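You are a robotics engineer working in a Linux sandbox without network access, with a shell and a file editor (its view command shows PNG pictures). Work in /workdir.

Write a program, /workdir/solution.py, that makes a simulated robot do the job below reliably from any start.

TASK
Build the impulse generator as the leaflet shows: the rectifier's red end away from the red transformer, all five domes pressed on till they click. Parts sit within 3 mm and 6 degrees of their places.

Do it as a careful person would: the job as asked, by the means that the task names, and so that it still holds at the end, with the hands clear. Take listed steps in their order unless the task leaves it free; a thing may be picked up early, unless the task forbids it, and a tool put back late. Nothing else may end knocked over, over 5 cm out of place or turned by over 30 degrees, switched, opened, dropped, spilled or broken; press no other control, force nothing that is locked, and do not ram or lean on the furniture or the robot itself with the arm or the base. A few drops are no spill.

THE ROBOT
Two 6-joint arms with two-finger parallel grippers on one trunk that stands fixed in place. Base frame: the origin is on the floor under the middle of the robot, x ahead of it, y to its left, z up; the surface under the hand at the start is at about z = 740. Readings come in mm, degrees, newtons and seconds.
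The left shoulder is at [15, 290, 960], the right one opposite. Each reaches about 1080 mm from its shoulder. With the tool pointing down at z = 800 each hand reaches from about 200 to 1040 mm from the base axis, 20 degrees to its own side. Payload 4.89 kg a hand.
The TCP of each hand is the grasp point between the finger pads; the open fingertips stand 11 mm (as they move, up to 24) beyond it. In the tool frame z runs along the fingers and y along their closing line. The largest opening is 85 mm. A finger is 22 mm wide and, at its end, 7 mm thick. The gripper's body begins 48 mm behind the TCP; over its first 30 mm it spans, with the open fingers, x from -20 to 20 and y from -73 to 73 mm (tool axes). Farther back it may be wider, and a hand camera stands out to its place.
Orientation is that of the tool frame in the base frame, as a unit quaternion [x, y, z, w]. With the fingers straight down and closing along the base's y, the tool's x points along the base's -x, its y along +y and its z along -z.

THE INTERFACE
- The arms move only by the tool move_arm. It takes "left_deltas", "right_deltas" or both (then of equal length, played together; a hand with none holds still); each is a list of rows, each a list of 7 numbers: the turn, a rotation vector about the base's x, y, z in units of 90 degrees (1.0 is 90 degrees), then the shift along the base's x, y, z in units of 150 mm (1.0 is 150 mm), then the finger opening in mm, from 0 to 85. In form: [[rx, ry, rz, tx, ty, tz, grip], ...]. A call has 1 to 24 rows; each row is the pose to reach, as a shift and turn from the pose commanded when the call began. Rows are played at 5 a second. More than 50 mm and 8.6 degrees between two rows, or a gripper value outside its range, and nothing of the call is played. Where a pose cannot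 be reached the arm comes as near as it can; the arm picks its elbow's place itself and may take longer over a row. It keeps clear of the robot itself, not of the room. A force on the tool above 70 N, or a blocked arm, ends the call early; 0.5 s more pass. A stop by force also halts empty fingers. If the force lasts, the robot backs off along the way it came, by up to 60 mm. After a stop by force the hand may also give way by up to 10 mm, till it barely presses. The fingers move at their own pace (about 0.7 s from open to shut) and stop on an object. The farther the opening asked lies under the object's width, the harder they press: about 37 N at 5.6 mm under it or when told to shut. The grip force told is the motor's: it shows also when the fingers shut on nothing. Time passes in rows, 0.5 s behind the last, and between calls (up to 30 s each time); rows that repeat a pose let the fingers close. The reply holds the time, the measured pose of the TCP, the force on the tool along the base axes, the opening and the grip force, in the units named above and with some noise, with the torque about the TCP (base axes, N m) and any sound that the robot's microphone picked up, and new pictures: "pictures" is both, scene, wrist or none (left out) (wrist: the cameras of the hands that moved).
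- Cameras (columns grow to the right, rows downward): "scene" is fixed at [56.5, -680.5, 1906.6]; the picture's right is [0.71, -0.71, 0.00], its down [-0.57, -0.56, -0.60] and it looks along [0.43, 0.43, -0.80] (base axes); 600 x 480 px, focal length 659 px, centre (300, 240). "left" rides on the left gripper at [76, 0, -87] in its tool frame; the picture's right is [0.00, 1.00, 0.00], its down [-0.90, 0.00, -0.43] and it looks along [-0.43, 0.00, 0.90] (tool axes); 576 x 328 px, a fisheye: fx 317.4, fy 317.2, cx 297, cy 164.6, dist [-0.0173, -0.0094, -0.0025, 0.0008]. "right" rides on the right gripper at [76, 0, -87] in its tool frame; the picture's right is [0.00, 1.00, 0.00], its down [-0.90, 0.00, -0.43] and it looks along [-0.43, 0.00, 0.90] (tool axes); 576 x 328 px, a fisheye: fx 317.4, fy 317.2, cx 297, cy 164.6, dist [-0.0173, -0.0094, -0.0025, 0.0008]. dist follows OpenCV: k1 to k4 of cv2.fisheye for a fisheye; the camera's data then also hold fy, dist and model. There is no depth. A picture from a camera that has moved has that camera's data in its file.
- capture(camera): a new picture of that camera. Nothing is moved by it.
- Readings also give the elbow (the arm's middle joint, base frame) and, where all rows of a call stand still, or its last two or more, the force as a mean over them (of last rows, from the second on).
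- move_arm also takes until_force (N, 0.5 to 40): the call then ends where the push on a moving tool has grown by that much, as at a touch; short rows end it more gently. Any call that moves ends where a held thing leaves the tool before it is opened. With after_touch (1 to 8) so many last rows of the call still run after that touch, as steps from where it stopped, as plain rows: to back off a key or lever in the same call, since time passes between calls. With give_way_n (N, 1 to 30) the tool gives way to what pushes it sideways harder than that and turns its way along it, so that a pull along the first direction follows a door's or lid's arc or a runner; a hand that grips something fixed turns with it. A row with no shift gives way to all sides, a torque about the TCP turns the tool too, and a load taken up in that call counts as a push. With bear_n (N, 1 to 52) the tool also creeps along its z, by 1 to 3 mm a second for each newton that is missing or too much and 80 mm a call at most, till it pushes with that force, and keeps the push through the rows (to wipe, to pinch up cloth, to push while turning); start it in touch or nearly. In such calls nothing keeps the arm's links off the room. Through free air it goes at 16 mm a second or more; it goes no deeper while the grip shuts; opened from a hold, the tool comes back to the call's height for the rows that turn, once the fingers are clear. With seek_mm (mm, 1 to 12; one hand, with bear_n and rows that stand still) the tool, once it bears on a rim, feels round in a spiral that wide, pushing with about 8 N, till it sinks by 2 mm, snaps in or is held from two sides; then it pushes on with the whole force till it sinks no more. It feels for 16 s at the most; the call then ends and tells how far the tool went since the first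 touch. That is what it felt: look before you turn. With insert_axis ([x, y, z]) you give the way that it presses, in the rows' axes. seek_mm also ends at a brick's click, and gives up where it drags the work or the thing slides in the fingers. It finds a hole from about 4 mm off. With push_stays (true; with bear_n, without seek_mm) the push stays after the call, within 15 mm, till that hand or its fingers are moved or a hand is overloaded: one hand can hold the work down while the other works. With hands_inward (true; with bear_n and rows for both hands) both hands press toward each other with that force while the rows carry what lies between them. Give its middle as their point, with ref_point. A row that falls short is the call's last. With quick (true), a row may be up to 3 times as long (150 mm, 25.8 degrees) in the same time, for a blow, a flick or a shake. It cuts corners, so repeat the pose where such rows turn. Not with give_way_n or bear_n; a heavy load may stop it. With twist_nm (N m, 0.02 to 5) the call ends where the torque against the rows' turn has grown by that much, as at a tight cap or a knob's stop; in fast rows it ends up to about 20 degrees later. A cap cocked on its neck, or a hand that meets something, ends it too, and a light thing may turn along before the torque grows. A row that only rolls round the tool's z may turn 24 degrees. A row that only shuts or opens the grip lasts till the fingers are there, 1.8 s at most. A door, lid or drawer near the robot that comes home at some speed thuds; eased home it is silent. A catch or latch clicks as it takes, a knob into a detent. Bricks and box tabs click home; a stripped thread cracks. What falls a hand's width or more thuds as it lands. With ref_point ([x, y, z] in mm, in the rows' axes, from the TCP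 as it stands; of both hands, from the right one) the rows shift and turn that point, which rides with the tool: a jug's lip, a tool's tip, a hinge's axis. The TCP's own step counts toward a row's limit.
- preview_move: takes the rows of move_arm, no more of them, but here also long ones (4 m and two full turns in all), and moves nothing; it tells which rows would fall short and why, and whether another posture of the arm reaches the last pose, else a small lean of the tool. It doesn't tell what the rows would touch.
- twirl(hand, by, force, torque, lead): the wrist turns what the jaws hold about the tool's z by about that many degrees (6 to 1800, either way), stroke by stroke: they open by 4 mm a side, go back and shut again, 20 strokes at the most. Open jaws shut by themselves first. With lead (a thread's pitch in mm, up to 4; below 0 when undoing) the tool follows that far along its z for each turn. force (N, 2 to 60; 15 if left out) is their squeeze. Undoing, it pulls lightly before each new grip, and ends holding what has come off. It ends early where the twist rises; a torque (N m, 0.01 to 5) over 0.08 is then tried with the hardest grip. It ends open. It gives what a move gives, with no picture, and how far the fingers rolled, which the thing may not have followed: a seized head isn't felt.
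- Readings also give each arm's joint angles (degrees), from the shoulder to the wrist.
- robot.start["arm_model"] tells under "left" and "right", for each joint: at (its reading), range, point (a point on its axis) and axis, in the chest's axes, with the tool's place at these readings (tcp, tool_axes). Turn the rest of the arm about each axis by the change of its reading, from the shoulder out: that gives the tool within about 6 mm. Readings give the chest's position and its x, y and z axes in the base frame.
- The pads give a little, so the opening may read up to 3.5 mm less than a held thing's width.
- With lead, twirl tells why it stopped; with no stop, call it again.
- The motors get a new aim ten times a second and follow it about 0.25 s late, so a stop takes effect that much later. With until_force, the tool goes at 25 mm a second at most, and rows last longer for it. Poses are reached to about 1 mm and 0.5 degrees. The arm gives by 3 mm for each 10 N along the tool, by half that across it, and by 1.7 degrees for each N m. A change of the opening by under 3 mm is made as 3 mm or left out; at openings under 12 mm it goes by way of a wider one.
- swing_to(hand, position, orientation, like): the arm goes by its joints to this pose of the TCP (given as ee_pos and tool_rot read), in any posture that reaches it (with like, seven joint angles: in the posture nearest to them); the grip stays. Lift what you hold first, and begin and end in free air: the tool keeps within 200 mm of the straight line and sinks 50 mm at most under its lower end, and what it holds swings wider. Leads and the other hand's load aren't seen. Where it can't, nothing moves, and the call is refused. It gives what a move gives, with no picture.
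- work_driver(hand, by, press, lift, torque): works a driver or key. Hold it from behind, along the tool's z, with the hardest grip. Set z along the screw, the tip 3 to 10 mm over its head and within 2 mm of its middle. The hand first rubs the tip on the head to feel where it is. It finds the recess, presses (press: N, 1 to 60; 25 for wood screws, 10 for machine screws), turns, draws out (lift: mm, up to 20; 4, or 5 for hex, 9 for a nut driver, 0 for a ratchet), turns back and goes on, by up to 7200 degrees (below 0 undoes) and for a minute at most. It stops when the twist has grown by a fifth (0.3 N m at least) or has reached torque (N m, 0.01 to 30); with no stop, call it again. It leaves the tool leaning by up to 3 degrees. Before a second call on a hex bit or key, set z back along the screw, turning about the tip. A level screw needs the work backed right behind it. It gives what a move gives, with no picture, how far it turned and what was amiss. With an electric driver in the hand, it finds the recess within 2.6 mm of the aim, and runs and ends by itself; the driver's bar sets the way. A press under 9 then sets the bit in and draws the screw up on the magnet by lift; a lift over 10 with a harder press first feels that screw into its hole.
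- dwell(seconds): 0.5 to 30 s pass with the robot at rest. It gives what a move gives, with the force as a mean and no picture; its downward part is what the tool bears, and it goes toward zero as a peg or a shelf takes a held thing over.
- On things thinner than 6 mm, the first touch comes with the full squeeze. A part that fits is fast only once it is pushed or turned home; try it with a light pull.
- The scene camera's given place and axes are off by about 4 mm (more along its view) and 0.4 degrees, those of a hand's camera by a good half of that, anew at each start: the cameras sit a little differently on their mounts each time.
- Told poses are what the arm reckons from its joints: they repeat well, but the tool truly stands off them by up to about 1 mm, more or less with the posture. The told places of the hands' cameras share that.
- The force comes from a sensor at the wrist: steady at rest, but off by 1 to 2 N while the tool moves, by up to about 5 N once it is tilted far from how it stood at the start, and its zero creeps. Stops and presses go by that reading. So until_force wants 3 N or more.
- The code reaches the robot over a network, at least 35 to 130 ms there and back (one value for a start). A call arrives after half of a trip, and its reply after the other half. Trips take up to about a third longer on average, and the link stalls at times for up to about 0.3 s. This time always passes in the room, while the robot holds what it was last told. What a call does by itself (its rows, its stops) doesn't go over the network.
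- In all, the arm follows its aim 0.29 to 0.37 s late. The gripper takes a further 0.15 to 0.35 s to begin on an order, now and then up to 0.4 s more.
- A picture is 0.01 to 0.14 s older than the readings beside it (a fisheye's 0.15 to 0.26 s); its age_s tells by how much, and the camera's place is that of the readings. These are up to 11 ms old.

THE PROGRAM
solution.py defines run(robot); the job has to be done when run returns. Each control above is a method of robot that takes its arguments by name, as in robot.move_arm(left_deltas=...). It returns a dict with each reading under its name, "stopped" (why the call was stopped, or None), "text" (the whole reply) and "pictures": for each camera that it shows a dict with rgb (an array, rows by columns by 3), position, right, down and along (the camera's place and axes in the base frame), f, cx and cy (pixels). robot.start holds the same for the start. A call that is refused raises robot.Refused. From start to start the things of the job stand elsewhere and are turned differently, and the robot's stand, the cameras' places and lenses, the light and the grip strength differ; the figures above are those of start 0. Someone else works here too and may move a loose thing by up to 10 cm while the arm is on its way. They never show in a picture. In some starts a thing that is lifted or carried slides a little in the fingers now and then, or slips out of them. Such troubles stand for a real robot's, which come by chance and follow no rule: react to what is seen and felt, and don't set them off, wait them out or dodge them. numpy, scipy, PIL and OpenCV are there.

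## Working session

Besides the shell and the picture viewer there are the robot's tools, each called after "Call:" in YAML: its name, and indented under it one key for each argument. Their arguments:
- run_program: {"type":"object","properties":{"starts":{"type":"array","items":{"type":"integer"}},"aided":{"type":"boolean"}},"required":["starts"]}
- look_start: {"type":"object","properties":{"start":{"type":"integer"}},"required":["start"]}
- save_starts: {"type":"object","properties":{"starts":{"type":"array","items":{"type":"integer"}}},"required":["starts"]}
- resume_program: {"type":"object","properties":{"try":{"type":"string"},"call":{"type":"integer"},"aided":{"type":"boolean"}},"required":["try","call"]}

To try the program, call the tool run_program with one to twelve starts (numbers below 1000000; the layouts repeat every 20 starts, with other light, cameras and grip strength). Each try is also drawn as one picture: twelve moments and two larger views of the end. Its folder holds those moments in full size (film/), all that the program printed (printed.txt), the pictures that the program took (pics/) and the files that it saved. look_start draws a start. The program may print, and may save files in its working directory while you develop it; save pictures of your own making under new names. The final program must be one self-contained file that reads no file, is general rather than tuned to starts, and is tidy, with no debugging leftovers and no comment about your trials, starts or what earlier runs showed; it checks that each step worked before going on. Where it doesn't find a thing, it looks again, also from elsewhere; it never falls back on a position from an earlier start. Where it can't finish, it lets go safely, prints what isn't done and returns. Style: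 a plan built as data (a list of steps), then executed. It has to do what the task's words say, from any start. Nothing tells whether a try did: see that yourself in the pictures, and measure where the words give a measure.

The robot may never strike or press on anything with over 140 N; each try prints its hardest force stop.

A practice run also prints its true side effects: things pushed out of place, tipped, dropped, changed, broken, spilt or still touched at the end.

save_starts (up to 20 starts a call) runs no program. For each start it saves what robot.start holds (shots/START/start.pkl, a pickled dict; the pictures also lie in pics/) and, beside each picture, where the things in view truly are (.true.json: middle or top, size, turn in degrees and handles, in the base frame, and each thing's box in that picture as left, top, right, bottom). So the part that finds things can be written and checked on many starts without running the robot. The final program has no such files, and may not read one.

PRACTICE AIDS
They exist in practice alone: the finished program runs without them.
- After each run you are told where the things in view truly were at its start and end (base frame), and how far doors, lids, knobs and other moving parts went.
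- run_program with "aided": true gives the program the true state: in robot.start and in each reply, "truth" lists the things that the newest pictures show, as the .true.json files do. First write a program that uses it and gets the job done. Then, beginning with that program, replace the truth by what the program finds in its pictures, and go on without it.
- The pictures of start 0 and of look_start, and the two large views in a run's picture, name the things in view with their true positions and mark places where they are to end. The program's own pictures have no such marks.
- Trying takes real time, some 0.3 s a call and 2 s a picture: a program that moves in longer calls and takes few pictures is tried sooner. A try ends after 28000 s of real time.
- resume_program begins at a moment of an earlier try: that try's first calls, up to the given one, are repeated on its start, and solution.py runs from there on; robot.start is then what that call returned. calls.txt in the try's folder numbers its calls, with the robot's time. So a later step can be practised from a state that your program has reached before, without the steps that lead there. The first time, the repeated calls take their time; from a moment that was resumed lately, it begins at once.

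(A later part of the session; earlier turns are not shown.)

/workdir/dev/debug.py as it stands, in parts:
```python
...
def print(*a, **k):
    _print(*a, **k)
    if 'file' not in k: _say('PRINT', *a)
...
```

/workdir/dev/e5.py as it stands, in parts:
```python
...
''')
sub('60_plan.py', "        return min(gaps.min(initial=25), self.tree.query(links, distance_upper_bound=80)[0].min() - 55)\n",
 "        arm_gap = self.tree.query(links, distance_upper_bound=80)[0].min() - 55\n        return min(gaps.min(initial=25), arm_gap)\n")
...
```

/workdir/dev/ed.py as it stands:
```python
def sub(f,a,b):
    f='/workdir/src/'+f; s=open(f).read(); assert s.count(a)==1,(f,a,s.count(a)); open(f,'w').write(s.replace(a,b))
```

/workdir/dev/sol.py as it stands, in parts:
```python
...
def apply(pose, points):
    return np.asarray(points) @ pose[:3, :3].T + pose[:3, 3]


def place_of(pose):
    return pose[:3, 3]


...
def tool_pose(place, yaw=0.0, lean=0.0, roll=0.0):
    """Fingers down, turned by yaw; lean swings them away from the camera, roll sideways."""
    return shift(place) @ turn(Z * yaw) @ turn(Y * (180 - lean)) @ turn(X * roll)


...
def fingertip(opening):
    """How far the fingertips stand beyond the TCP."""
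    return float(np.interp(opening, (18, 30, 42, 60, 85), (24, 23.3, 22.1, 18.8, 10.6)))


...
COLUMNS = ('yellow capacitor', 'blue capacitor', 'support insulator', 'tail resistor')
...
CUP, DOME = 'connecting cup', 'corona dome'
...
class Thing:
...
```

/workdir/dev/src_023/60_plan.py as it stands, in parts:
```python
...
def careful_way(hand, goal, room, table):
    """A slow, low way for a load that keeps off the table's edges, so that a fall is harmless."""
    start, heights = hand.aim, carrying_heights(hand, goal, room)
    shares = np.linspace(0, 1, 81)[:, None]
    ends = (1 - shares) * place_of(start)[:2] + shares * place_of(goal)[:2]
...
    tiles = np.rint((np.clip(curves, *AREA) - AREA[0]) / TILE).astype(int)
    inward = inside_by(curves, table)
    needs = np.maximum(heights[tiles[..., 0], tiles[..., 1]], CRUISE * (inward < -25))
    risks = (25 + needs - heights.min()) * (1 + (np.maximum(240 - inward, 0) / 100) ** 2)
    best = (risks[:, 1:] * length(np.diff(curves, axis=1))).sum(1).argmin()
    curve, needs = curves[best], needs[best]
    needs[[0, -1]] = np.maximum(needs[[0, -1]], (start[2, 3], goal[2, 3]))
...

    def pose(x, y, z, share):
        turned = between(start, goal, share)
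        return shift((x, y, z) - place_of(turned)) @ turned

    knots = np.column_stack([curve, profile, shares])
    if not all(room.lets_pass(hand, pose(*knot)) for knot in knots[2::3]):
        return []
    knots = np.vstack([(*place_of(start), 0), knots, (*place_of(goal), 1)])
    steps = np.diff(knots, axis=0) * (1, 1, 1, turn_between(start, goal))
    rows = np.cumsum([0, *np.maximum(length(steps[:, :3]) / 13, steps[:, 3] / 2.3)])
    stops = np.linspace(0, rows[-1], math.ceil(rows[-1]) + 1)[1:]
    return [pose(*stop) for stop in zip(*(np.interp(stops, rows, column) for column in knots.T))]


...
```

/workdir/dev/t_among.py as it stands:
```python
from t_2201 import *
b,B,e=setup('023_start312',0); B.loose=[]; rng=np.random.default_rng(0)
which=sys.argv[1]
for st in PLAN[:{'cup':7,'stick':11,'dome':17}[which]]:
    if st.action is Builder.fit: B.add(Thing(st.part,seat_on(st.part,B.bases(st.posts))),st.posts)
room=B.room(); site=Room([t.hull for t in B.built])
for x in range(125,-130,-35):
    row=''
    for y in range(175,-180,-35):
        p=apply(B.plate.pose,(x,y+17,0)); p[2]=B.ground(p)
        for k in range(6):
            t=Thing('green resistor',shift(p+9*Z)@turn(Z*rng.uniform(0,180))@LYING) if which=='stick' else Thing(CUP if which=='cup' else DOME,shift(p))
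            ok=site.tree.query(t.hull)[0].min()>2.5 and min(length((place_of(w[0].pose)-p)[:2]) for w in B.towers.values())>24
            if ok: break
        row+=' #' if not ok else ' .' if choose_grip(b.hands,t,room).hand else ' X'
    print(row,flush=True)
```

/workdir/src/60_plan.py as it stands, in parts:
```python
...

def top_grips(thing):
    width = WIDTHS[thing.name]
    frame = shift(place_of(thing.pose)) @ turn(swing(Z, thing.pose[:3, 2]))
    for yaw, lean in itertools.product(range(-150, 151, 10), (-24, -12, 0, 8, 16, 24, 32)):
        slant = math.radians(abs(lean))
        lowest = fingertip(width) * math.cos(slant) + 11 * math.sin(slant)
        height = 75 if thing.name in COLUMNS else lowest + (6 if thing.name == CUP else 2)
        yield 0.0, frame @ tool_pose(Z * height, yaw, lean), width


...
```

```bash
cd /workdir/dev; cp src_023/* ../src/; cat > e6.py <<'EOF'
from ed import sub
sub('60_plan.py', "    risks = (25 + needs - heights.min()) * (1 + (np.maximum(240 - inward, 0) / 100) ** 2)\n",
 "    fall, brink = (needs - heights.min()) / 30, np.maximum(160 - inward, 0) / 80\n    risks = (1 + fall ** 2) * (1 + brink ** 2)\n")
sub('60_plan.py', '''def top_grips(thing):
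''', '''def top_grips(thing):
    """The flattest ones are a last resort, for a part that stands close to a tower."""
''')
sub('60_plan.py', '''    for yaw, lean in itertools.product(range(-150, 151, 10), (-24, -12, 0, 8, 16, 24, 32)):
        slant = math.radians(abs(lean))
        lowest = fingertip(width) * math.cos(slant) + 11 * math.sin(slant)
        height = 75 if thing.name in COLUMNS else lowest + (6 if thing.name == CUP else 2)
        yield 0.0, frame @ tool_pose(Z * height, yaw, lean), width
''', '''    for yaw, lean in itertools.product(range(-150, 151, 10), (-50, -38, -24, -12, 0, 8, 16, 24, 32)):
        corner = apply(tool_pose((0, 0, 0), yaw, lean), (11 * np.sign(lean), 0, fingertip(width)))
        height = 75 if thing.name in COLUMNS else (6 if thing.name == CUP else 2) - corner[2]
        flat = lean < -30
        yield 8.0 * flat, frame @ tool_pose((*-corner[:2] * flat, height), yaw, lean), width
''')
EOF
python e6.py; python -c "
from common import *
for c,t,w in list(top_grips(Thing(DOME,np.eye(4))))[135:144]: print(c,place_of(t).round(1),apply(t,[(11,0,fingertip(42)),(-11,0,fingertip(42))]).round(1).tolist())"; (for w in cup dome; do echo $w; timeout 280 python t_among.py $w; done) > a1.txt & timeout 560 python t_low.py 023_start31[1246]; wait; cat a1.txt
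```

```text
8.0 [ 9.9 -0.  24.6] [[-14.1, -0.0, 18.9], [0.0, -0.0, 2.0]]
8.0 [ 4.9 -0.  26.2] [[-17.3, -0.0, 15.5], [0.0, -0.0, 2.0]]
0.0 [ 0.  -0.  26.7] [[-19.0, -0.0, 10.9], [1.1, -0.0, 2.0]]
0.0 [ 0.  -0.  25.9] [[-15.4, -0.0, 6.6], [6.2, -0.0, 2.0]]
0.0 [ 0.  -0.  24.1] [[-11.0, -0.0, 2.0], [11.0, -0.0, 2.0]]
0.0 [ 0.  -0.  25.4] [[-7.8, -0.0, 2.0], [14.0, -0.0, 5.1]]
0.0 [ 0.  -0.  26.3] [[-4.5, -0.0, 2.0], [16.7, -0.0, 8.1]]
0.0 [ 0.  -0.  26.7] [[-1.1, -0.0, 2.0], [19.0, -0.0, 10.9]]
0.0 [ 0.  -0.  26.6] [[2.4, -0.0, 2.0], [21.0, -0.0, 13.7]]
023_start311 [ 429. -367. 1107.  488.] 35s 2.1 gre31/74 park | sup14/58 blu66/69 tai35/51 yel26/60 con50/62 con65/78 con65/59 con55/53 con40/49 rec116/184 gre49/72 spa26/176 ora56/68 cor38/54 cor56/63 cor43/63 cor34/67 cor68/63
023_start312 [ 429. -418. 1107.  437.] 59s 2.4 ora28/73 park gre22/72 park spa34/71 park | sup20/52 blu37/43 tai48/66 yel36/61 con45/69 con29/130 con48/63 con58/65 con31/58 rec57/69 gre61/72 spa42/93 ora58/140 cor63/98 cor51/49 cor45/63 cor33/82 cor61/58
023_start314 [ 480. -373. 1107.  488.] 49s 2.1 spa38/73 park gre54/79 park | sup14/53 blu58/68 tai69/69 yel29/65 con38/69 con57/88 con58/66 con65/67 con28/79 rec65/65 gre54/121 spa36/106 ora45/68 cor54/56 cor52/63 cor46/63 cor31/79 cor74/63
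023_start316 [ 381. -415. 1107.  434.] 38s 2.0 spa24/73 park | sup41/49 blu44/69 tai45/49 yel30/52 con51/35 con61/65 con60/79 con74/53 con37/168 rec92/63 gre42/176 spa37/110 ora32/166 cor61/58 cor54/94 cor37/86 cor36/64 cor31/176
cup
 . . . . . . . . . . .
 . . # # . # # . # # .
 . # # # # # # # # # #
 . X # # X # # X # # .
 . X . . . # # . # # .
 . . . . # # # # # # #
 . . . . . # # . # # .
 . . . . . . . . . . .
dome
 . . . X . X X . X . .
 . . # # X # # X # # .
 . # # # # # # # # # #
 . X # # X # # X # # X
 . X . . . # # X # # X
 . X . . # # # # # # #
 . . . . . # # . # # .
 . . . . . . . . . . .
```

View /workdir/pics/m.png

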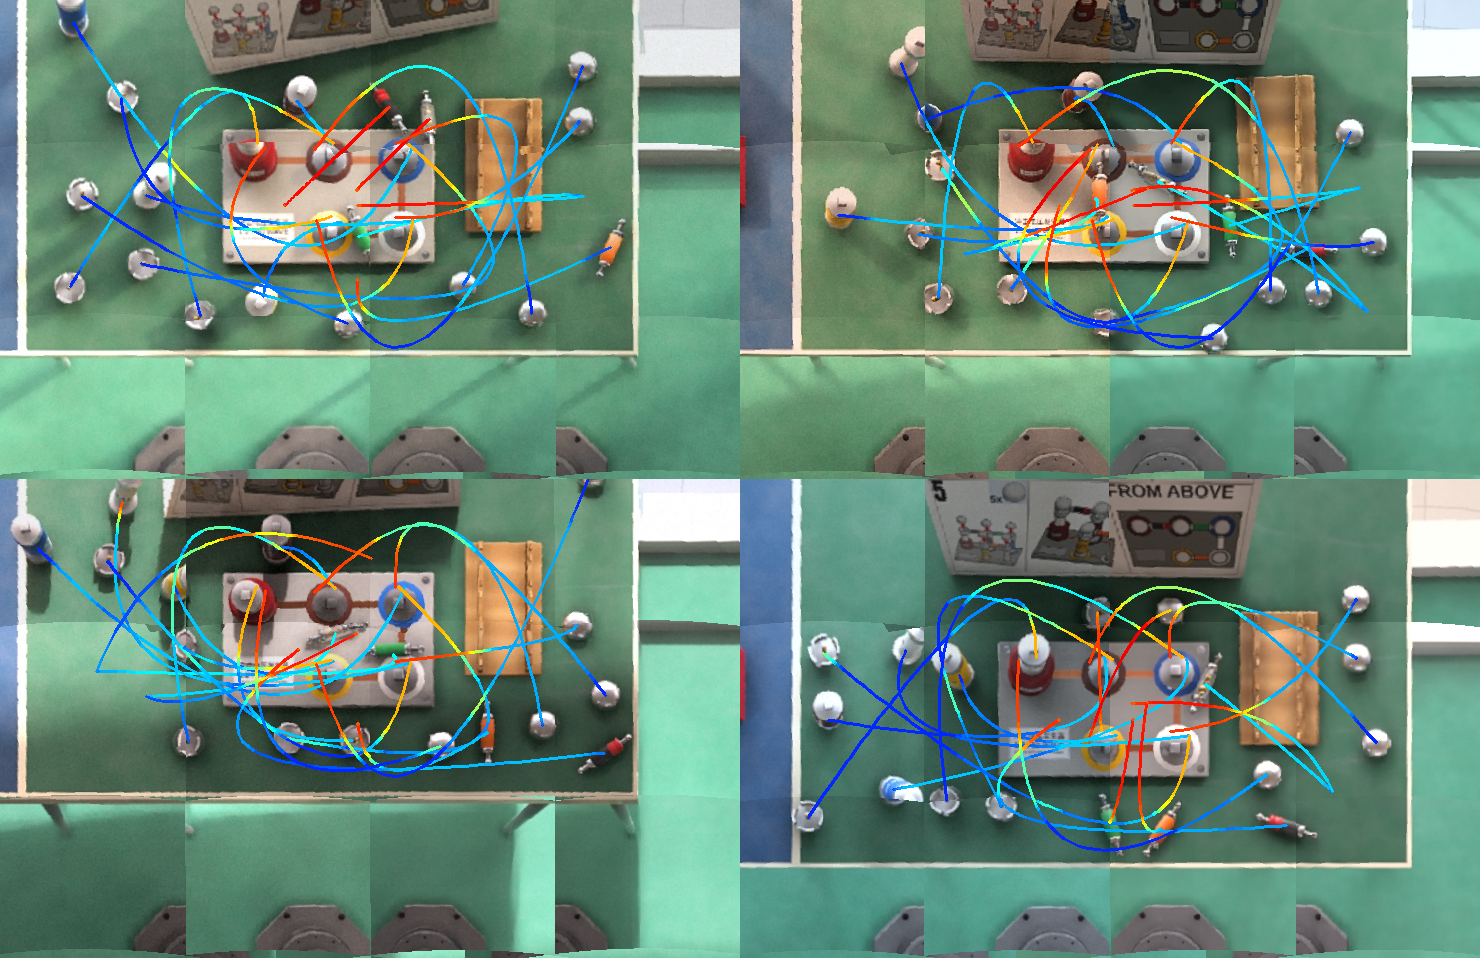

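```bash
cd /workdir; ls; ls dev; wc -l src/*.py; grep -n "def careful_way" -A90 src/60_plan.py
```

```text
all_true.txt
dev
pics
runs
shots
solution.py
src
start0
tools_m.py
a1.txt
a2.txt
c1.py
calib.pkl
cam.py
collect.py
common.py
debug.py
e1.py
e2.py
e3.py
e4.py
e5.py
e6.py
ed.py
ev.sh
final_a.py
found0.pkl
found1.pkl
found10.pkl
found11.pkl
found12.pkl
found13.pkl
found14.pkl
found15.pkl
found16.pkl
found17.pkl
found18.pkl
found19.pkl
found2.pkl
found3.pkl
found4.pkl
found5.pkl
found6.pkl
found7.pkl
found8.pkl
found9.pkl
fs.py
lb.py
lint.py
m1.py
m2.py
m3.py
m4.npy
m4.py
meas.py
mk.sh
mont.py
ov.py
par.sh
pv.py
rl.py
sol.py
src_011
src_015
src_018
src_020
src_023
src_mid
t_112.py
t_201.py
t_2201.py
t_among.py
t_base.py
t_base2.py
t_cal.py
t_close.py
t_clut.py
t_dh.py
t_fall.py
t_find.py
t_flat.py
t_free.py
t_grip.py
t_hold.py
t_hold2.py
t_lay.py
t_low.py
t_new.py
t_new2.py
t_plan.py
t_plan2.py
t_plate.py
t_slide.py
t_slips.py
t_spark.py
t_stats.py
t_stick.py
t_stick2.py
t_stock.py
t_stuck.py
t_stuck2.py
t_stuck3.py
t_take.py
t_take2.py
t_yaw.py
tf.sh
topv.py
v1.py
v10.py
v11.py
v12.py
v13.py
v14.py
v15.py
v2.py
v3.py
v4.py
v5.py
v6.py
v7.py
v8.py
v9.py
xlib.py
   182 src/00_base.py
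   109 src/10_picture.py
   317 src/20_shapes.py
   130 src/30_fit.py
   385 src/40_find.py
   136 src/50_hand.py
   251 src/60_plan.py
   129 src/70_bench.py
   516 src/80_job.py
  2155 total
112:def careful_way(hand, goal, room, table):
113-    """A slow, low way for a load that keeps off the table's edges, so that a fall is harmless."""
114-    start, heights = hand.aim, carrying_heights(hand, goal, room)
115-    shares = np.linspace(0, 1, 81)[:, None]
116-    ends = (1 - shares) * place_of(start)[:2] + shares * place_of(goal)[:2]
117-    curves = ends + 4 * shares * (1 - shares) * block((-280, -280), (280, 280), 20)[:, None]
118-    tiles = np.rint((np.clip(curves, *AREA) - AREA[0]) / TILE).astype(int)
119-    inward = inside_by(curves, table)
120-    needs = np.maximum(heights[tiles[..., 0], tiles[..., 1]], CRUISE * (inward < -25))
121-    fall, brink = (needs - heights.min()) / 30, np.maximum(160 - inward, 0) / 80
122-    risks = (1 + fall ** 2) * (1 + brink ** 2)
123-    best = (risks[:, 1:] * length(np.diff(curves, axis=1))).sum(1).argmin()
124-    curve, needs = curves[best], needs[best]
125-    needs[[0, -1]] = np.maximum(needs[[0, -1]], (start[2, 3], goal[2, 3]))
126-    profile = (needs - 3 * np.maximum(length(curve - curve[:, None]) - 10, 0)).max(1)
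127-
128-    def pose(x, y, z, share):
129-        turned = between(start, goal, share)
130-        return shift((x, y, z) - place_of(turned)) @ turned
131-
132-    knots = np.column_stack([curve, profile, shares])
133-    if not all(room.lets_pass(hand, pose(*knot)) for knot in knots[2::3]):
134-        return []
135-    knots = np.vstack([(*place_of(start), 0), knots, (*place_of(goal), 1)])
136-    steps = np.diff(knots, axis=0) * (1, 1, 1, turn_between(start, goal))
137-    rows = np.cumsum([0, *np.maximum(length(steps[:, :3]) / 13, steps[:, 3] / 2.3)])
138-    stops = np.linspace(0, rows[-1], math.ceil(rows[-1]) + 1)[1:]
139-    return [pose(*stop) for stop in zip(*(np.interp(stops, rows, column) for column in knots.T))]
140-
141-
142-def stick_grips(thing):
143-    width = WIDTHS[thing.name]
144-    for yaw, lean, roll, along, bite in itertools.product(
145-            (0, 180), range(-36, 37, 12), range(-36, 37, 12),
146-            (-32, -26, -18, -9, 0, 9, 18, 26, 32), (7, 4.5, 2)):
147-        frame = thing.pose @ inverse(LYING) @ shift(X * along) @ turn(X * roll)
148-        tool = frame @ tool_pose((0, 0, 0), yaw, lean) @ shift(Z * (bite - fingertip(width)))
149-        yield (along / 12) ** 2 + ((7 - bite) / 2.5) ** 2, tool, width
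150-
151-
152-def top_grips(thing):
153-    """The flattest ones are a last resort, for a part that stands close to a tower."""
154-    width = WIDTHS[thing.name]
155-    frame = shift(place_of(thing.pose)) @ turn(swing(Z, thing.pose[:3, 2]))
156-    for yaw, lean in itertools.product(range(-150, 151, 10), (-50, -38, -24, -12, 0, 8, 16, 24, 32)):
157-        corner = apply(tool_pose((0, 0, 0), yaw, lean), (11 * np.sign(lean), 0, fingertip(width)))
158-        height = 75 if thing.name in COLUMNS else (6 if thing.name == CUP else 2) - corner[2]
159-        flat = lean < -30
160-        yield 8.0 * flat, frame @ tool_pose((*-corner[:2] * flat, height), yaw, lean), width
161-
162-
163-def offering_lean(hold):
164-    """The tool's lean that shows a toppled part's top to the other hand, if there is one."""
165-    upright = math.degrees(math.atan2(-hold[0, 2], -hold[2, 2])) % 360
166-    top_is_free = apply(inverse(hold), Z * 14)[2] < 30
167-    return min(upright - 5, 142) if top_is_free and 85 < upright < 183 else None
168-
169-
170-def toppled_grips(thing):
171-    """Those are cheap with which the top can be turned upward for the other hand."""
172-    for (rank, (waist, width)), yaw, lean, bite in itertools.product(
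173-            enumerate(WAISTS[thing.name]), range(0, 360, 12), range(0, 360, 10), (12, 8, 4)):
174-        grip = tool_pose(Z * waist, yaw, lean) @ shift(Z * (bite - fingertip(width)))
175-        if (thing.pose @ grip)[2, 2] < -0.75:
176-            offer = offering_lean(inverse(grip))
177-            cost = (((lean - offer) / 20) ** 2 if offer else 9) + ((12 - bite) / 5) ** 2
178-            yield cost + 3 * (rank > 0), thing.pose @ grip, width
179-
180-
181-def grips(thing):
182-    """The tool poses that would grip the part, as (cost, pose, the part's width there)."""
183-    kind = stick_grips if thing.name in STICKS else toppled_grips if thing.toppled else top_grips
184-    return kind(thing)
185-
186-
187-def alike(name, pose):
188-    """The poses in which the part does as well as in this one."""
189-    if name in STICKS:
190-        ends = (0,) if name == 'rectifier stick' else (0, 180)
191-        return [pose @ turn(X * end) @ turn(Z * spin)
192-                for end in ends for spin in range(-48, 49, 12)]
193-    return [pose @ turn(Z * yaw) for yaw in range(0, 360, 10 if name == DOME else 90)]
194-
195-
196-@dataclass
197-class Choice:
198-    """A hand's pose at one end of a move, with the opening to come or leave with."""
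199-    cost: float
200-    hand: Hand = None
201-    tool: np.ndarray = None
202-    opening: float = None
```

```bash
cd /workdir; cat src/00_base.py src/10_picture.py; sed -n 1,112p src/60_plan.py; sed -n 195,260p src/60_plan.py
```

```text
"""Build the impulse generator: columns, cups, sticks and domes, in the leaflet's order.

Lengths are in mm, angles in degrees, forces in N. A pose is a 4 x 4 matrix.
"""
import itertools
import math
from collections import Counter
from contextlib import suppress
from dataclasses import dataclass
from functools import cached_property

import cv2
import numpy as np
from scipy.ndimage import binary_dilation, binary_erosion, grey_dilation
from scipy.spatial import cKDTree
from scipy.spatial.transform import Rotation

# ------------------------------------------------------------------ geometry

X, Y, Z = np.eye(3)


def shift(vector):
    pose = np.eye(4)
    pose[:3, 3] = vector
    return pose


def turn(vector):
    """The pose turned by this rotation vector."""
    pose = np.eye(4)
    pose[:3, :3] = cv2.Rodrigues(np.radians(np.asarray(vector, float)))[0]
    return pose


def turned_about(place, yaw):
    """The motion that turns about the upright line through this place."""
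    return shift(place) @ turn(Z * yaw) @ shift(-place)


def rotation_vector(pose):
    return Rotation.from_matrix(pose[:3, :3]).as_rotvec(degrees=True)


def nudge(six):
    """The pose for three shifts and three turns."""
    return shift(six[:3]) @ turn(six[3:6])


def inverse(pose):
    return np.linalg.inv(pose)


def angle_between(first, second):
    return length(rotation_vector(first @ inverse(second)))


def apply(pose, points):
    return np.asarray(points) @ pose[:3, :3].T + pose[:3, 3]


def place_of(pose):
    return pose[:3, 3]


def at_height(pose, height):
    return shift(Z * (height - pose[2, 3])) @ pose


def heading(vector):
    return math.degrees(math.atan2(vector[1], vector[0]))


def length(vectors):
    return np.sqrt(np.square(vectors).sum(-1))


def unit(vectors):
    return vectors / (length(vectors)[..., None] + 1e-12)


def cross(a, b):
    """Of two single vectors; numpy's own is slow for these."""
    return np.array([a[1] * b[2] - a[2] * b[1],
                     a[2] * b[0] - a[0] * b[2],
                     a[0] * b[1] - a[1] * b[0]])


def inside_by(points, corners):
    return np.minimum(points - corners[0], corners[1] - points).min(-1)


def wrap(angle, period=360):
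    return (angle + period / 2) % period - period / 2


def swing(start, end):
    """The rotation vector of the least turn from one unit vector to another."""
    axis = cross(start, end)
    axis = axis if axis.any() else 1e-9 * X
    return unit(axis) * math.degrees(math.atan2(length(axis), start @ end))


def tool_pose(place, yaw=0.0, lean=0.0, roll=0.0):
    """Fingers down, turned by yaw; lean swings them away from the camera, roll sideways."""
    return shift(place) @ turn(Z * yaw) @ turn(Y * (180 - lean)) @ turn(X * roll)


def yaw_and_swing(tool):
    """Splits a tool's orientation into a yaw and a swing away from straight down."""
    off = swing(-Z, tool[:3, 2])
    return heading(-(turn(-off) @ tool)[:3, 0]), off


def between(start, end, share):
    """A tool pose on the way between two; the yaw never goes round the back."""
    (yaw0, off0), (yaw1, off1) = yaw_and_swing(start), yaw_and_swing(end)
    place = place_of(start) + share * (place_of(end) - place_of(start))
    off = off0 + share * (off1 - off0)
    return shift(place) @ turn(off) @ tool_pose((0, 0, 0), yaw0 + share * (yaw1 - yaw0))


def turn_between(start, end):
    """How far the tool turns on that way."""
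    return length(np.r_[yaw_and_swing(end)] - np.r_[yaw_and_swing(start)])


def fingertip(opening):
    """How far the fingertips stand beyond the TCP."""
    return float(np.interp(opening, (18, 30, 42, 60, 85), (24, 23.3, 22.1, 18.8, 10.6)))


def finger_boxes(opening, closed=None):
    """The fingers and their links as boxes (low corner, high corner) in the tool frame.

    With closed, the boxes hold all that the fingers sweep between the two openings.
    """
    closed = opening if closed is None else closed
    inner, outer, tip = closed / 2, opening / 2, fingertip(closed)
    one_side = [((-11, inner, tip - 32), (11, outer + 7.5, tip)),
                ((-14, inner, tip - 44), (14, outer + 18, tip - 32)),
                ((-20, inner, -50), (20, outer + 32, tip - 44)),
                ((-20, 0, -95), (20, max(62, outer + 32), -43))]
    boxes = np.array(one_side, float)
    mirrored = boxes.copy()
    mirrored[:, :, 1] = -boxes[:, ::-1, 1]
    return np.concatenate([boxes, mirrored])


def block(low, high, spacing):
    """Points that fill a box, its faces included."""
    steps = [np.linspace(a, b, math.ceil((b - a) / spacing) + 1) for a, b in zip(low, high)]
    return np.array(list(itertools.product(*steps)))


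BODY_BOXES = np.array([((-32, -42, -100), (32, 42, -60)), ((-60, -44, -200), (44, 44, -90)),
                       ((44, -24, -125), (105, 24, -66))], float)


class Gripper:
    """A gripper as it stands, which hides things and is in the way."""
    name = 'gripper'

    def __init__(self, tool, opening):
        self.tool, self.boxes = tool, finger_boxes(opening)

    @cached_property
    def hull(self):
        return apply(self.tool, np.vstack([block(*box, 4) for box in self.boxes]
                                          + [block(*box, 10) for box in BODY_BOXES]))

    def hides(self, points, eye):
        to_tool = inverse(self.tool)
        eye = apply(to_tool, eye)
        rays, hidden = apply(to_tool, points) - eye + 1e-9, np.zeros(len(points), bool)
        for low, high in self.boxes:
            first, second = (low - 0.7 - eye) / rays, (high + 0.7 - eye) / rays
            enter, leave = np.minimum(first, second).max(1), np.maximum(first, second).min(1)
            hidden |= enter < np.minimum(leave, 1)
        return hidden



# ------------------------------------------------------------------ pictures

TABLE_TINT = np.exp([-0.40, 0.0, -0.18])    # the table's red, green and blue in white light
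PAINTS = {                                  # ranges of hue, saturation and value
    'table': ((125, 175), (0.19, 0.55), (12, 300)),
    'grey': ((0, 360), (-1, 0.17), (45, 300)),
    'black': ((0, 360), (-1, 0.2), (-9, 105)),
    'yellow': ((35, 64), (0.45, 2), (45, 300)),
    'brass': ((30, 62), (0.19, 0.68), (45, 300)),
    'pale brass': ((22, 64), (0.12, 0.6), (60, 300)),
    'glass': ((0, 360), (-1, 0.24), (55, 300)),
    'blue': ((195, 240), (0.35, 2), (25, 300)),
    'red': ((-20, 9), (0.4, 2), (35, 300)),
    'brown': ((-25, 20), (0.13, 0.75), (15, 190)),
    'orange': ((10, 27), (0.45, 2), (60, 300)),
    'green': ((120, 143), (0.38, 2), (35, 300)),
    'wood': ((20, 42), (0.33, 0.75), (35, 300)),
}


class Camera:
    """What is learnt about a hand's camera: its mount's error and its colour cast."""

    def __init__(self):
        self.mount = np.zeros(6)
        self.gains = np.ones(3, np.float32)

    def balance(self, pictures):
        pixels = np.concatenate([p.smooth[::3, ::3].reshape(-1, 3) for p in pictures]) + 4
        tint = pixels / pixels[:, 1:2]
        table = ((tint[:, 0] > 0.55) & (tint[:, 0] < 0.83) & (tint[:, 2] > 0.68)
                 & (tint[:, 2] < 0.95) & (pixels[:, 1] > 40) & (pixels[:, 1] < 170))
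        if table.any():
            self.gains = (TABLE_TINT / np.median(tint[table], axis=0)).astype(np.float32)


class Picture:
    """A fisheye picture from a hand, with the tool's pose and opening at that time."""

    def __init__(self, data, camera, tool, opening):
        self.data, self.camera, self.tool, self.opening = data, camera, tool, opening
        self.paints = {}
        self.smooth = cv2.GaussianBlur(data['rgb'].astype(np.float32), (0, 0), 0.7)
        left, _, right = np.linalg.svd(np.array([data['right'], data['down'], data['along']]).T)
        self.told = shift(data['position'])
        self.told[:3, :3] = left @ right

    @property
    def pose(self):
        return self.told @ nudge(self.camera.mount)

    def project(self, points):
        data = self.data
        x, y, z = np.moveaxis(apply(inverse(self.pose), points), -1, 0)
        radius = np.hypot(x, y) + 1e-9
        angle = np.arctan2(radius, z)
        scale = angle * np.polyval([*data['dist'][::-1], 1], angle * angle) / radius
        return np.stack([data['cx'] + data['f'] * scale * x,
                         data['cy'] + data['fy'] * scale * y], -1)

    def shows(self, points, pixels=None):
        """Which points lie inside the picture and not behind the fingers."""
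        pixels = self.project(points) if pixels is None else pixels
        inside = ((pixels > 4) & (pixels < np.array(self.smooth.shape[1::-1]) - 5)).all(-1)
        gripper = Gripper(self.tool, self.opening)
        inside[inside] = ~gripper.hides(points[inside], place_of(self.pose))
        return inside

    def colours(self, pixels):
        return sample(self.smooth, pixels) * self.camera.gains

    @cached_property
    def grain(self):
        """At each pixel, the edge's direction (its angle doubled), whatever its contrast."""
        dx, dy = (cv2.Sobel(self.smooth, -1, k, 1 - k, scale=1 / 8) for k in (1, 0))
        xx, xy, yy = (dx * dx).sum(2), (dx * dy).sum(2), (dy * dy).sum(2)
        return np.dstack([xx - yy, 2 * xy]) / (xx + yy + 6.0 ** 2)[..., None]

    def covered(self, things):
        """Which pixels these things take up."""
        mask = np.zeros(self.smooth.shape[:2], np.uint8)
        for thing in things:
            cv2.fillConvexPoly(mask, cv2.convexHull(np.int32(self.project(thing.hull))), 1)
        return mask > 0

    def paint(self, name):
        """For each pixel, how well it fits this paint (0 to 255); 'edges' counts as one."""
        if name == 'edges':
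            return (255 * length(self.grain)).astype(np.uint8)
        if name not in self.paints:
            hue, saturation, value = cv2.split(
                cv2.cvtColor(self.smooth * self.camera.gains + 4, cv2.COLOR_RGB2HSV))
            (hue_from, hue_to), (pale, deep), (dark, bright) = PAINTS[name]
            middle, half = (hue_from + hue_to) / 2, (hue_to - hue_from) / 2
            glare = np.clip((self.smooth.max(-1) - 238) / 12, 0, 1)     # it pales and shifts a hue
            inside = [(half + 12 * glare - np.abs(wrap(hue - middle))) / 6 + (half == 180),
                      (saturation - pale * (1 - 0.4 * glare)) / 0.07, (deep - saturation) / 0.07,
                      (value - dark) / 16, (bright - value) / 16]
            self.paints[name] = (255 * np.clip(np.min(inside, axis=0) + 0.5, 0, 1)).astype(np.uint8)
        return self.paints[name]


def sample(image, pixels):
    """The image's values at these places, between its pixels too."""
    grid = pixels.reshape(-1, pixels.shape[-2], 2).astype(np.float32)
    values = cv2.remap(image, grid, None, cv2.INTER_LINEAR, borderMode=cv2.BORDER_REPLICATE)
    return values.reshape(pixels.shape[:-1] + image.shape[2:])

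# ------------------------------------------------------------------ choosing grips and ways

CORNERS = np.array(list(itertools.product((0, 1), repeat=3)))
TILE = 10.0


def way_in(tool):
    """The pose from which the open fingers slide round a part: up, but along the pads."""
    return shift(20 * unit(Z - tool[2, 1] * tool[:3, 1])) @ tool


def hover(tool):
    """The pose over a grip from which the camera sees the part well."""
    return at_height(way_in(tool), max(TABLE + 145, tool[2, 3] + 65))


def fingertips(tool, width):
    return apply(tool, [(0, side * (width / 2 + 6), fingertip(width)) for side in (-1, 1)])


class Room:
    """What a hand has to keep clear of, and places that the fingertips have failed to get to."""

    def __init__(self, hulls, barred=()):
        self.points, self.barred = np.vstack(hulls), barred
        self.tree, self.columns = cKDTree(self.points), np.ascontiguousarray(self.points.T)

    def gap(self, hand, tool, opening, closed=None, axial=1.0):
        """The room left round the hand and the wrist, up to 25 mm.

        Room ahead of the fingers counts axial times, since heights are known better.
        """
        boxes = np.concatenate([finger_boxes(opening, closed), BODY_BOXES])
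        low, high = boxes[:, 0], boxes[:, 1]
        lowest = apply(tool, low[:, None] + CORNERS * (high - low)[:, None])[..., 2].min()
        if lowest < TABLE + 1:
            return lowest - TABLE - 1
        local = np.float32(tool[:3, :3].T @ (self.columns - tool[:3, 3:]))
        low, high = np.float32([low, high + 0.75 * Z])[..., None]
        local = local.compress(((local > low.min(0) - 25) & (local < high.max(0) + 25)).all(0), 1)
        beyond = np.maximum(low - local, local - high)
        x, y, z = np.maximum(beyond, 0).swapaxes(0, 1)
        gaps = np.sqrt(x * x + y * y + (axial * z) ** 2) + np.minimum(beyond.max(1), 0)
        joints, _ = hand.wrist(tool)
        forearm = joints[2] + 250 * unit(hand.shoulder + 100 * Z - joints[2])
        links = np.linspace(joints, np.vstack([joints[1:], forearm]), 6).reshape(-1, 3)
        arm_gap = self.tree.query(links, distance_upper_bound=80)[0].min() - 55
        return min(gaps.min(initial=25), arm_gap)

    def load_gap(self, thing):
        return self.tree.query(thing.hull[::3], distance_upper_bound=40)[0].min()

    def entry(self, hand, tool, width, leeway=0.0):
        """The cost of bringing the fingers round a part here, and the opening for that."""
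        best, tool = (math.inf, None), shift(Z * leeway) @ tool
        risk = 4 * sum(length(fingertips(tool, width) - place).min() < 18 for place in self.barred)
        for slack in (2.5, 4.5, 7.0):
            opening, gap = width + 2 * slack, 1.5 * slack
            for pose in (tool, way_in(tool), between(way_in(tool), hover(tool), 0.4), hover(tool)):
                gap = min(gap, self.gap(hand, pose, opening, width, axial=8) + leeway)
                if gap < 1:
                    return best
            best = min(best, (risk + 10 / min(gap, 10) - 1, opening), key=lambda option: option[0])
            if gap < 1.5 * slack:
                break
        return best

    def lets_pass(self, hand, pose):
        if hand.strain(pose) == math.inf or self.gap(hand, pose, max(hand.opening, hand.grip)) < 8:
            return False
        return not hand.load or self.load_gap(Thing(hand.load.name, pose @ hand.hold)) > 10

    def route(self, hand, goal):
        """The poses by which the hand gets to the goal, up, across and down, if it can."""
        start = hand.aim
        if length((place_of(goal) - place_of(start))[:2]) < 70:
            if all(self.lets_pass(hand, between(start, goal, k / 10)) for k in range(1, 11)):
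                return [goal]
        for height, back in itertools.product((CRUISE, HIGH + 40), (0, 90, 180, 300)):
            first, last = (at_height(pose, max(height, pose[2, 3])) for pose in (start, goal))
            drawn = [shift(-X * np.clip(pose[0, 3] - 400, 0, back)) @ pose
                     for pose in (first, last)]
            poses = [first, *(drawn if back else ()), last]
            if all(self.lets_pass(hand, between(a, b, share)) for a, b in zip(poses, poses[1:])
                   for share in np.linspace(0, 1, 15)[1:-1]):
                return poses + [goal]
        return []

    def admits(self, hand, tool, opening, margin):
        """Whether the hand can get to this pose and has the margin of room there."""
        return (full_strain(hand, tool) < math.inf and self.gap(hand, tool, opening) > margin
                and bool(self.route(hand, tool)))


def height_map(points, low, high, floor):
    """The highest of the points over each tile of a rectangle."""
    heights = np.full(np.rint(np.subtract(high, low) / TILE).astype(int) + 1, floor)
    tiles = np.rint((points[:, :2] - low) / TILE).astype(int)
    inside = ((tiles >= 0) & (tiles < heights.shape)).all(1)
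    np.maximum.at(heights, tuple(tiles[inside].T), points[inside, 2])
    return heights


def carrying_heights(hand, goal, room):
    """For each tile, how high the TCP has to be while the loaded hand turns toward the goal."""
    hull = np.vstack([Gripper(np.eye(4), hand.opening).hull, Thing(hand.load.name, hand.hold).hull])
    swept = [hull @ between(hand.aim, goal, share)[:3, :3].T for share in np.linspace(0, 1, 13)]
    depths = grey_dilation(height_map(-np.vstack(swept), (-150, -150), (150, 150), -1000.0), 5)
    return grey_dilation(height_map(room.points, *AREA, TABLE), structure=depths) + 35


def careful_way(hand, goal, room, table):

@dataclass
class Choice:
    """A hand's pose at one end of a move, with the opening to come or leave with."""
    cost: float
    hand: Hand = None
    tool: np.ndarray = None
    opening: float = None
    width: float = None


def full_strain(hand, tool):
    """The strain at this pose, but infinite too if the hand can't rise from it."""
    strain = hand.strain(tool)
    stuck = strain < math.inf and hand.strain(at_height(tool, CRUISE)) == math.inf
    return math.inf if stuck else strain


def choose_release(hand, width, hold, goals, room, limit=math.inf, leeway=0.0):
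    """The best way to bring a part that is held so to one of the goals (cost, pose)."""
    best, to_tool = Choice(limit), inverse(hold)
    options = [(cost + full_strain(hand, goal @ to_tool), goal @ to_tool)
               for cost, goal in goals if cost < limit]
    for cost, tool in sorted(options, key=lambda option: option[0]):
        if cost >= best.cost:
            break
        squeeze, opening = room.entry(hand, tool, width, leeway)
        if cost + squeeze < best.cost:
            best = Choice(cost + squeeze, hand, tool, opening, width)
    return best


def choose_grip(hands, thing, room, goals=None, ready=None):
    """The best grip on the part, with which it can be brought to one of the goals if any.

    A ready hand is over the part already and would rather not turn.
    """
    options = []
    for (cost, tool, width), hand in itertools.product(grips(thing), hands):
        if ready:
            cost += angle_between(tool, hand.aim) / 100 if hand is ready else 2
        options.append((cost + full_strain(hand, tool), hand, tool, width))
    best, tried = Choice(30.0), 0
    for cost, hand, tool, width in sorted(options, key=lambda option: option[0]):
        if cost >= best.cost or (best.hand and tried > 40):
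            break
        squeeze, opening = room.entry(hand, tool, width)
        cost += squeeze
        if goals and cost < best.cost:
            hold, tried = inverse(tool) @ thing.pose, tried + 1
            release = choose_release(hand, width, hold, goals, room, best.cost - cost)
            cost += release.cost if release.hand else math.inf
        if cost < best.cost and room.route(hand, hover(tool)):
            best = Choice(cost, hand, tool, opening, width)
    return best
```

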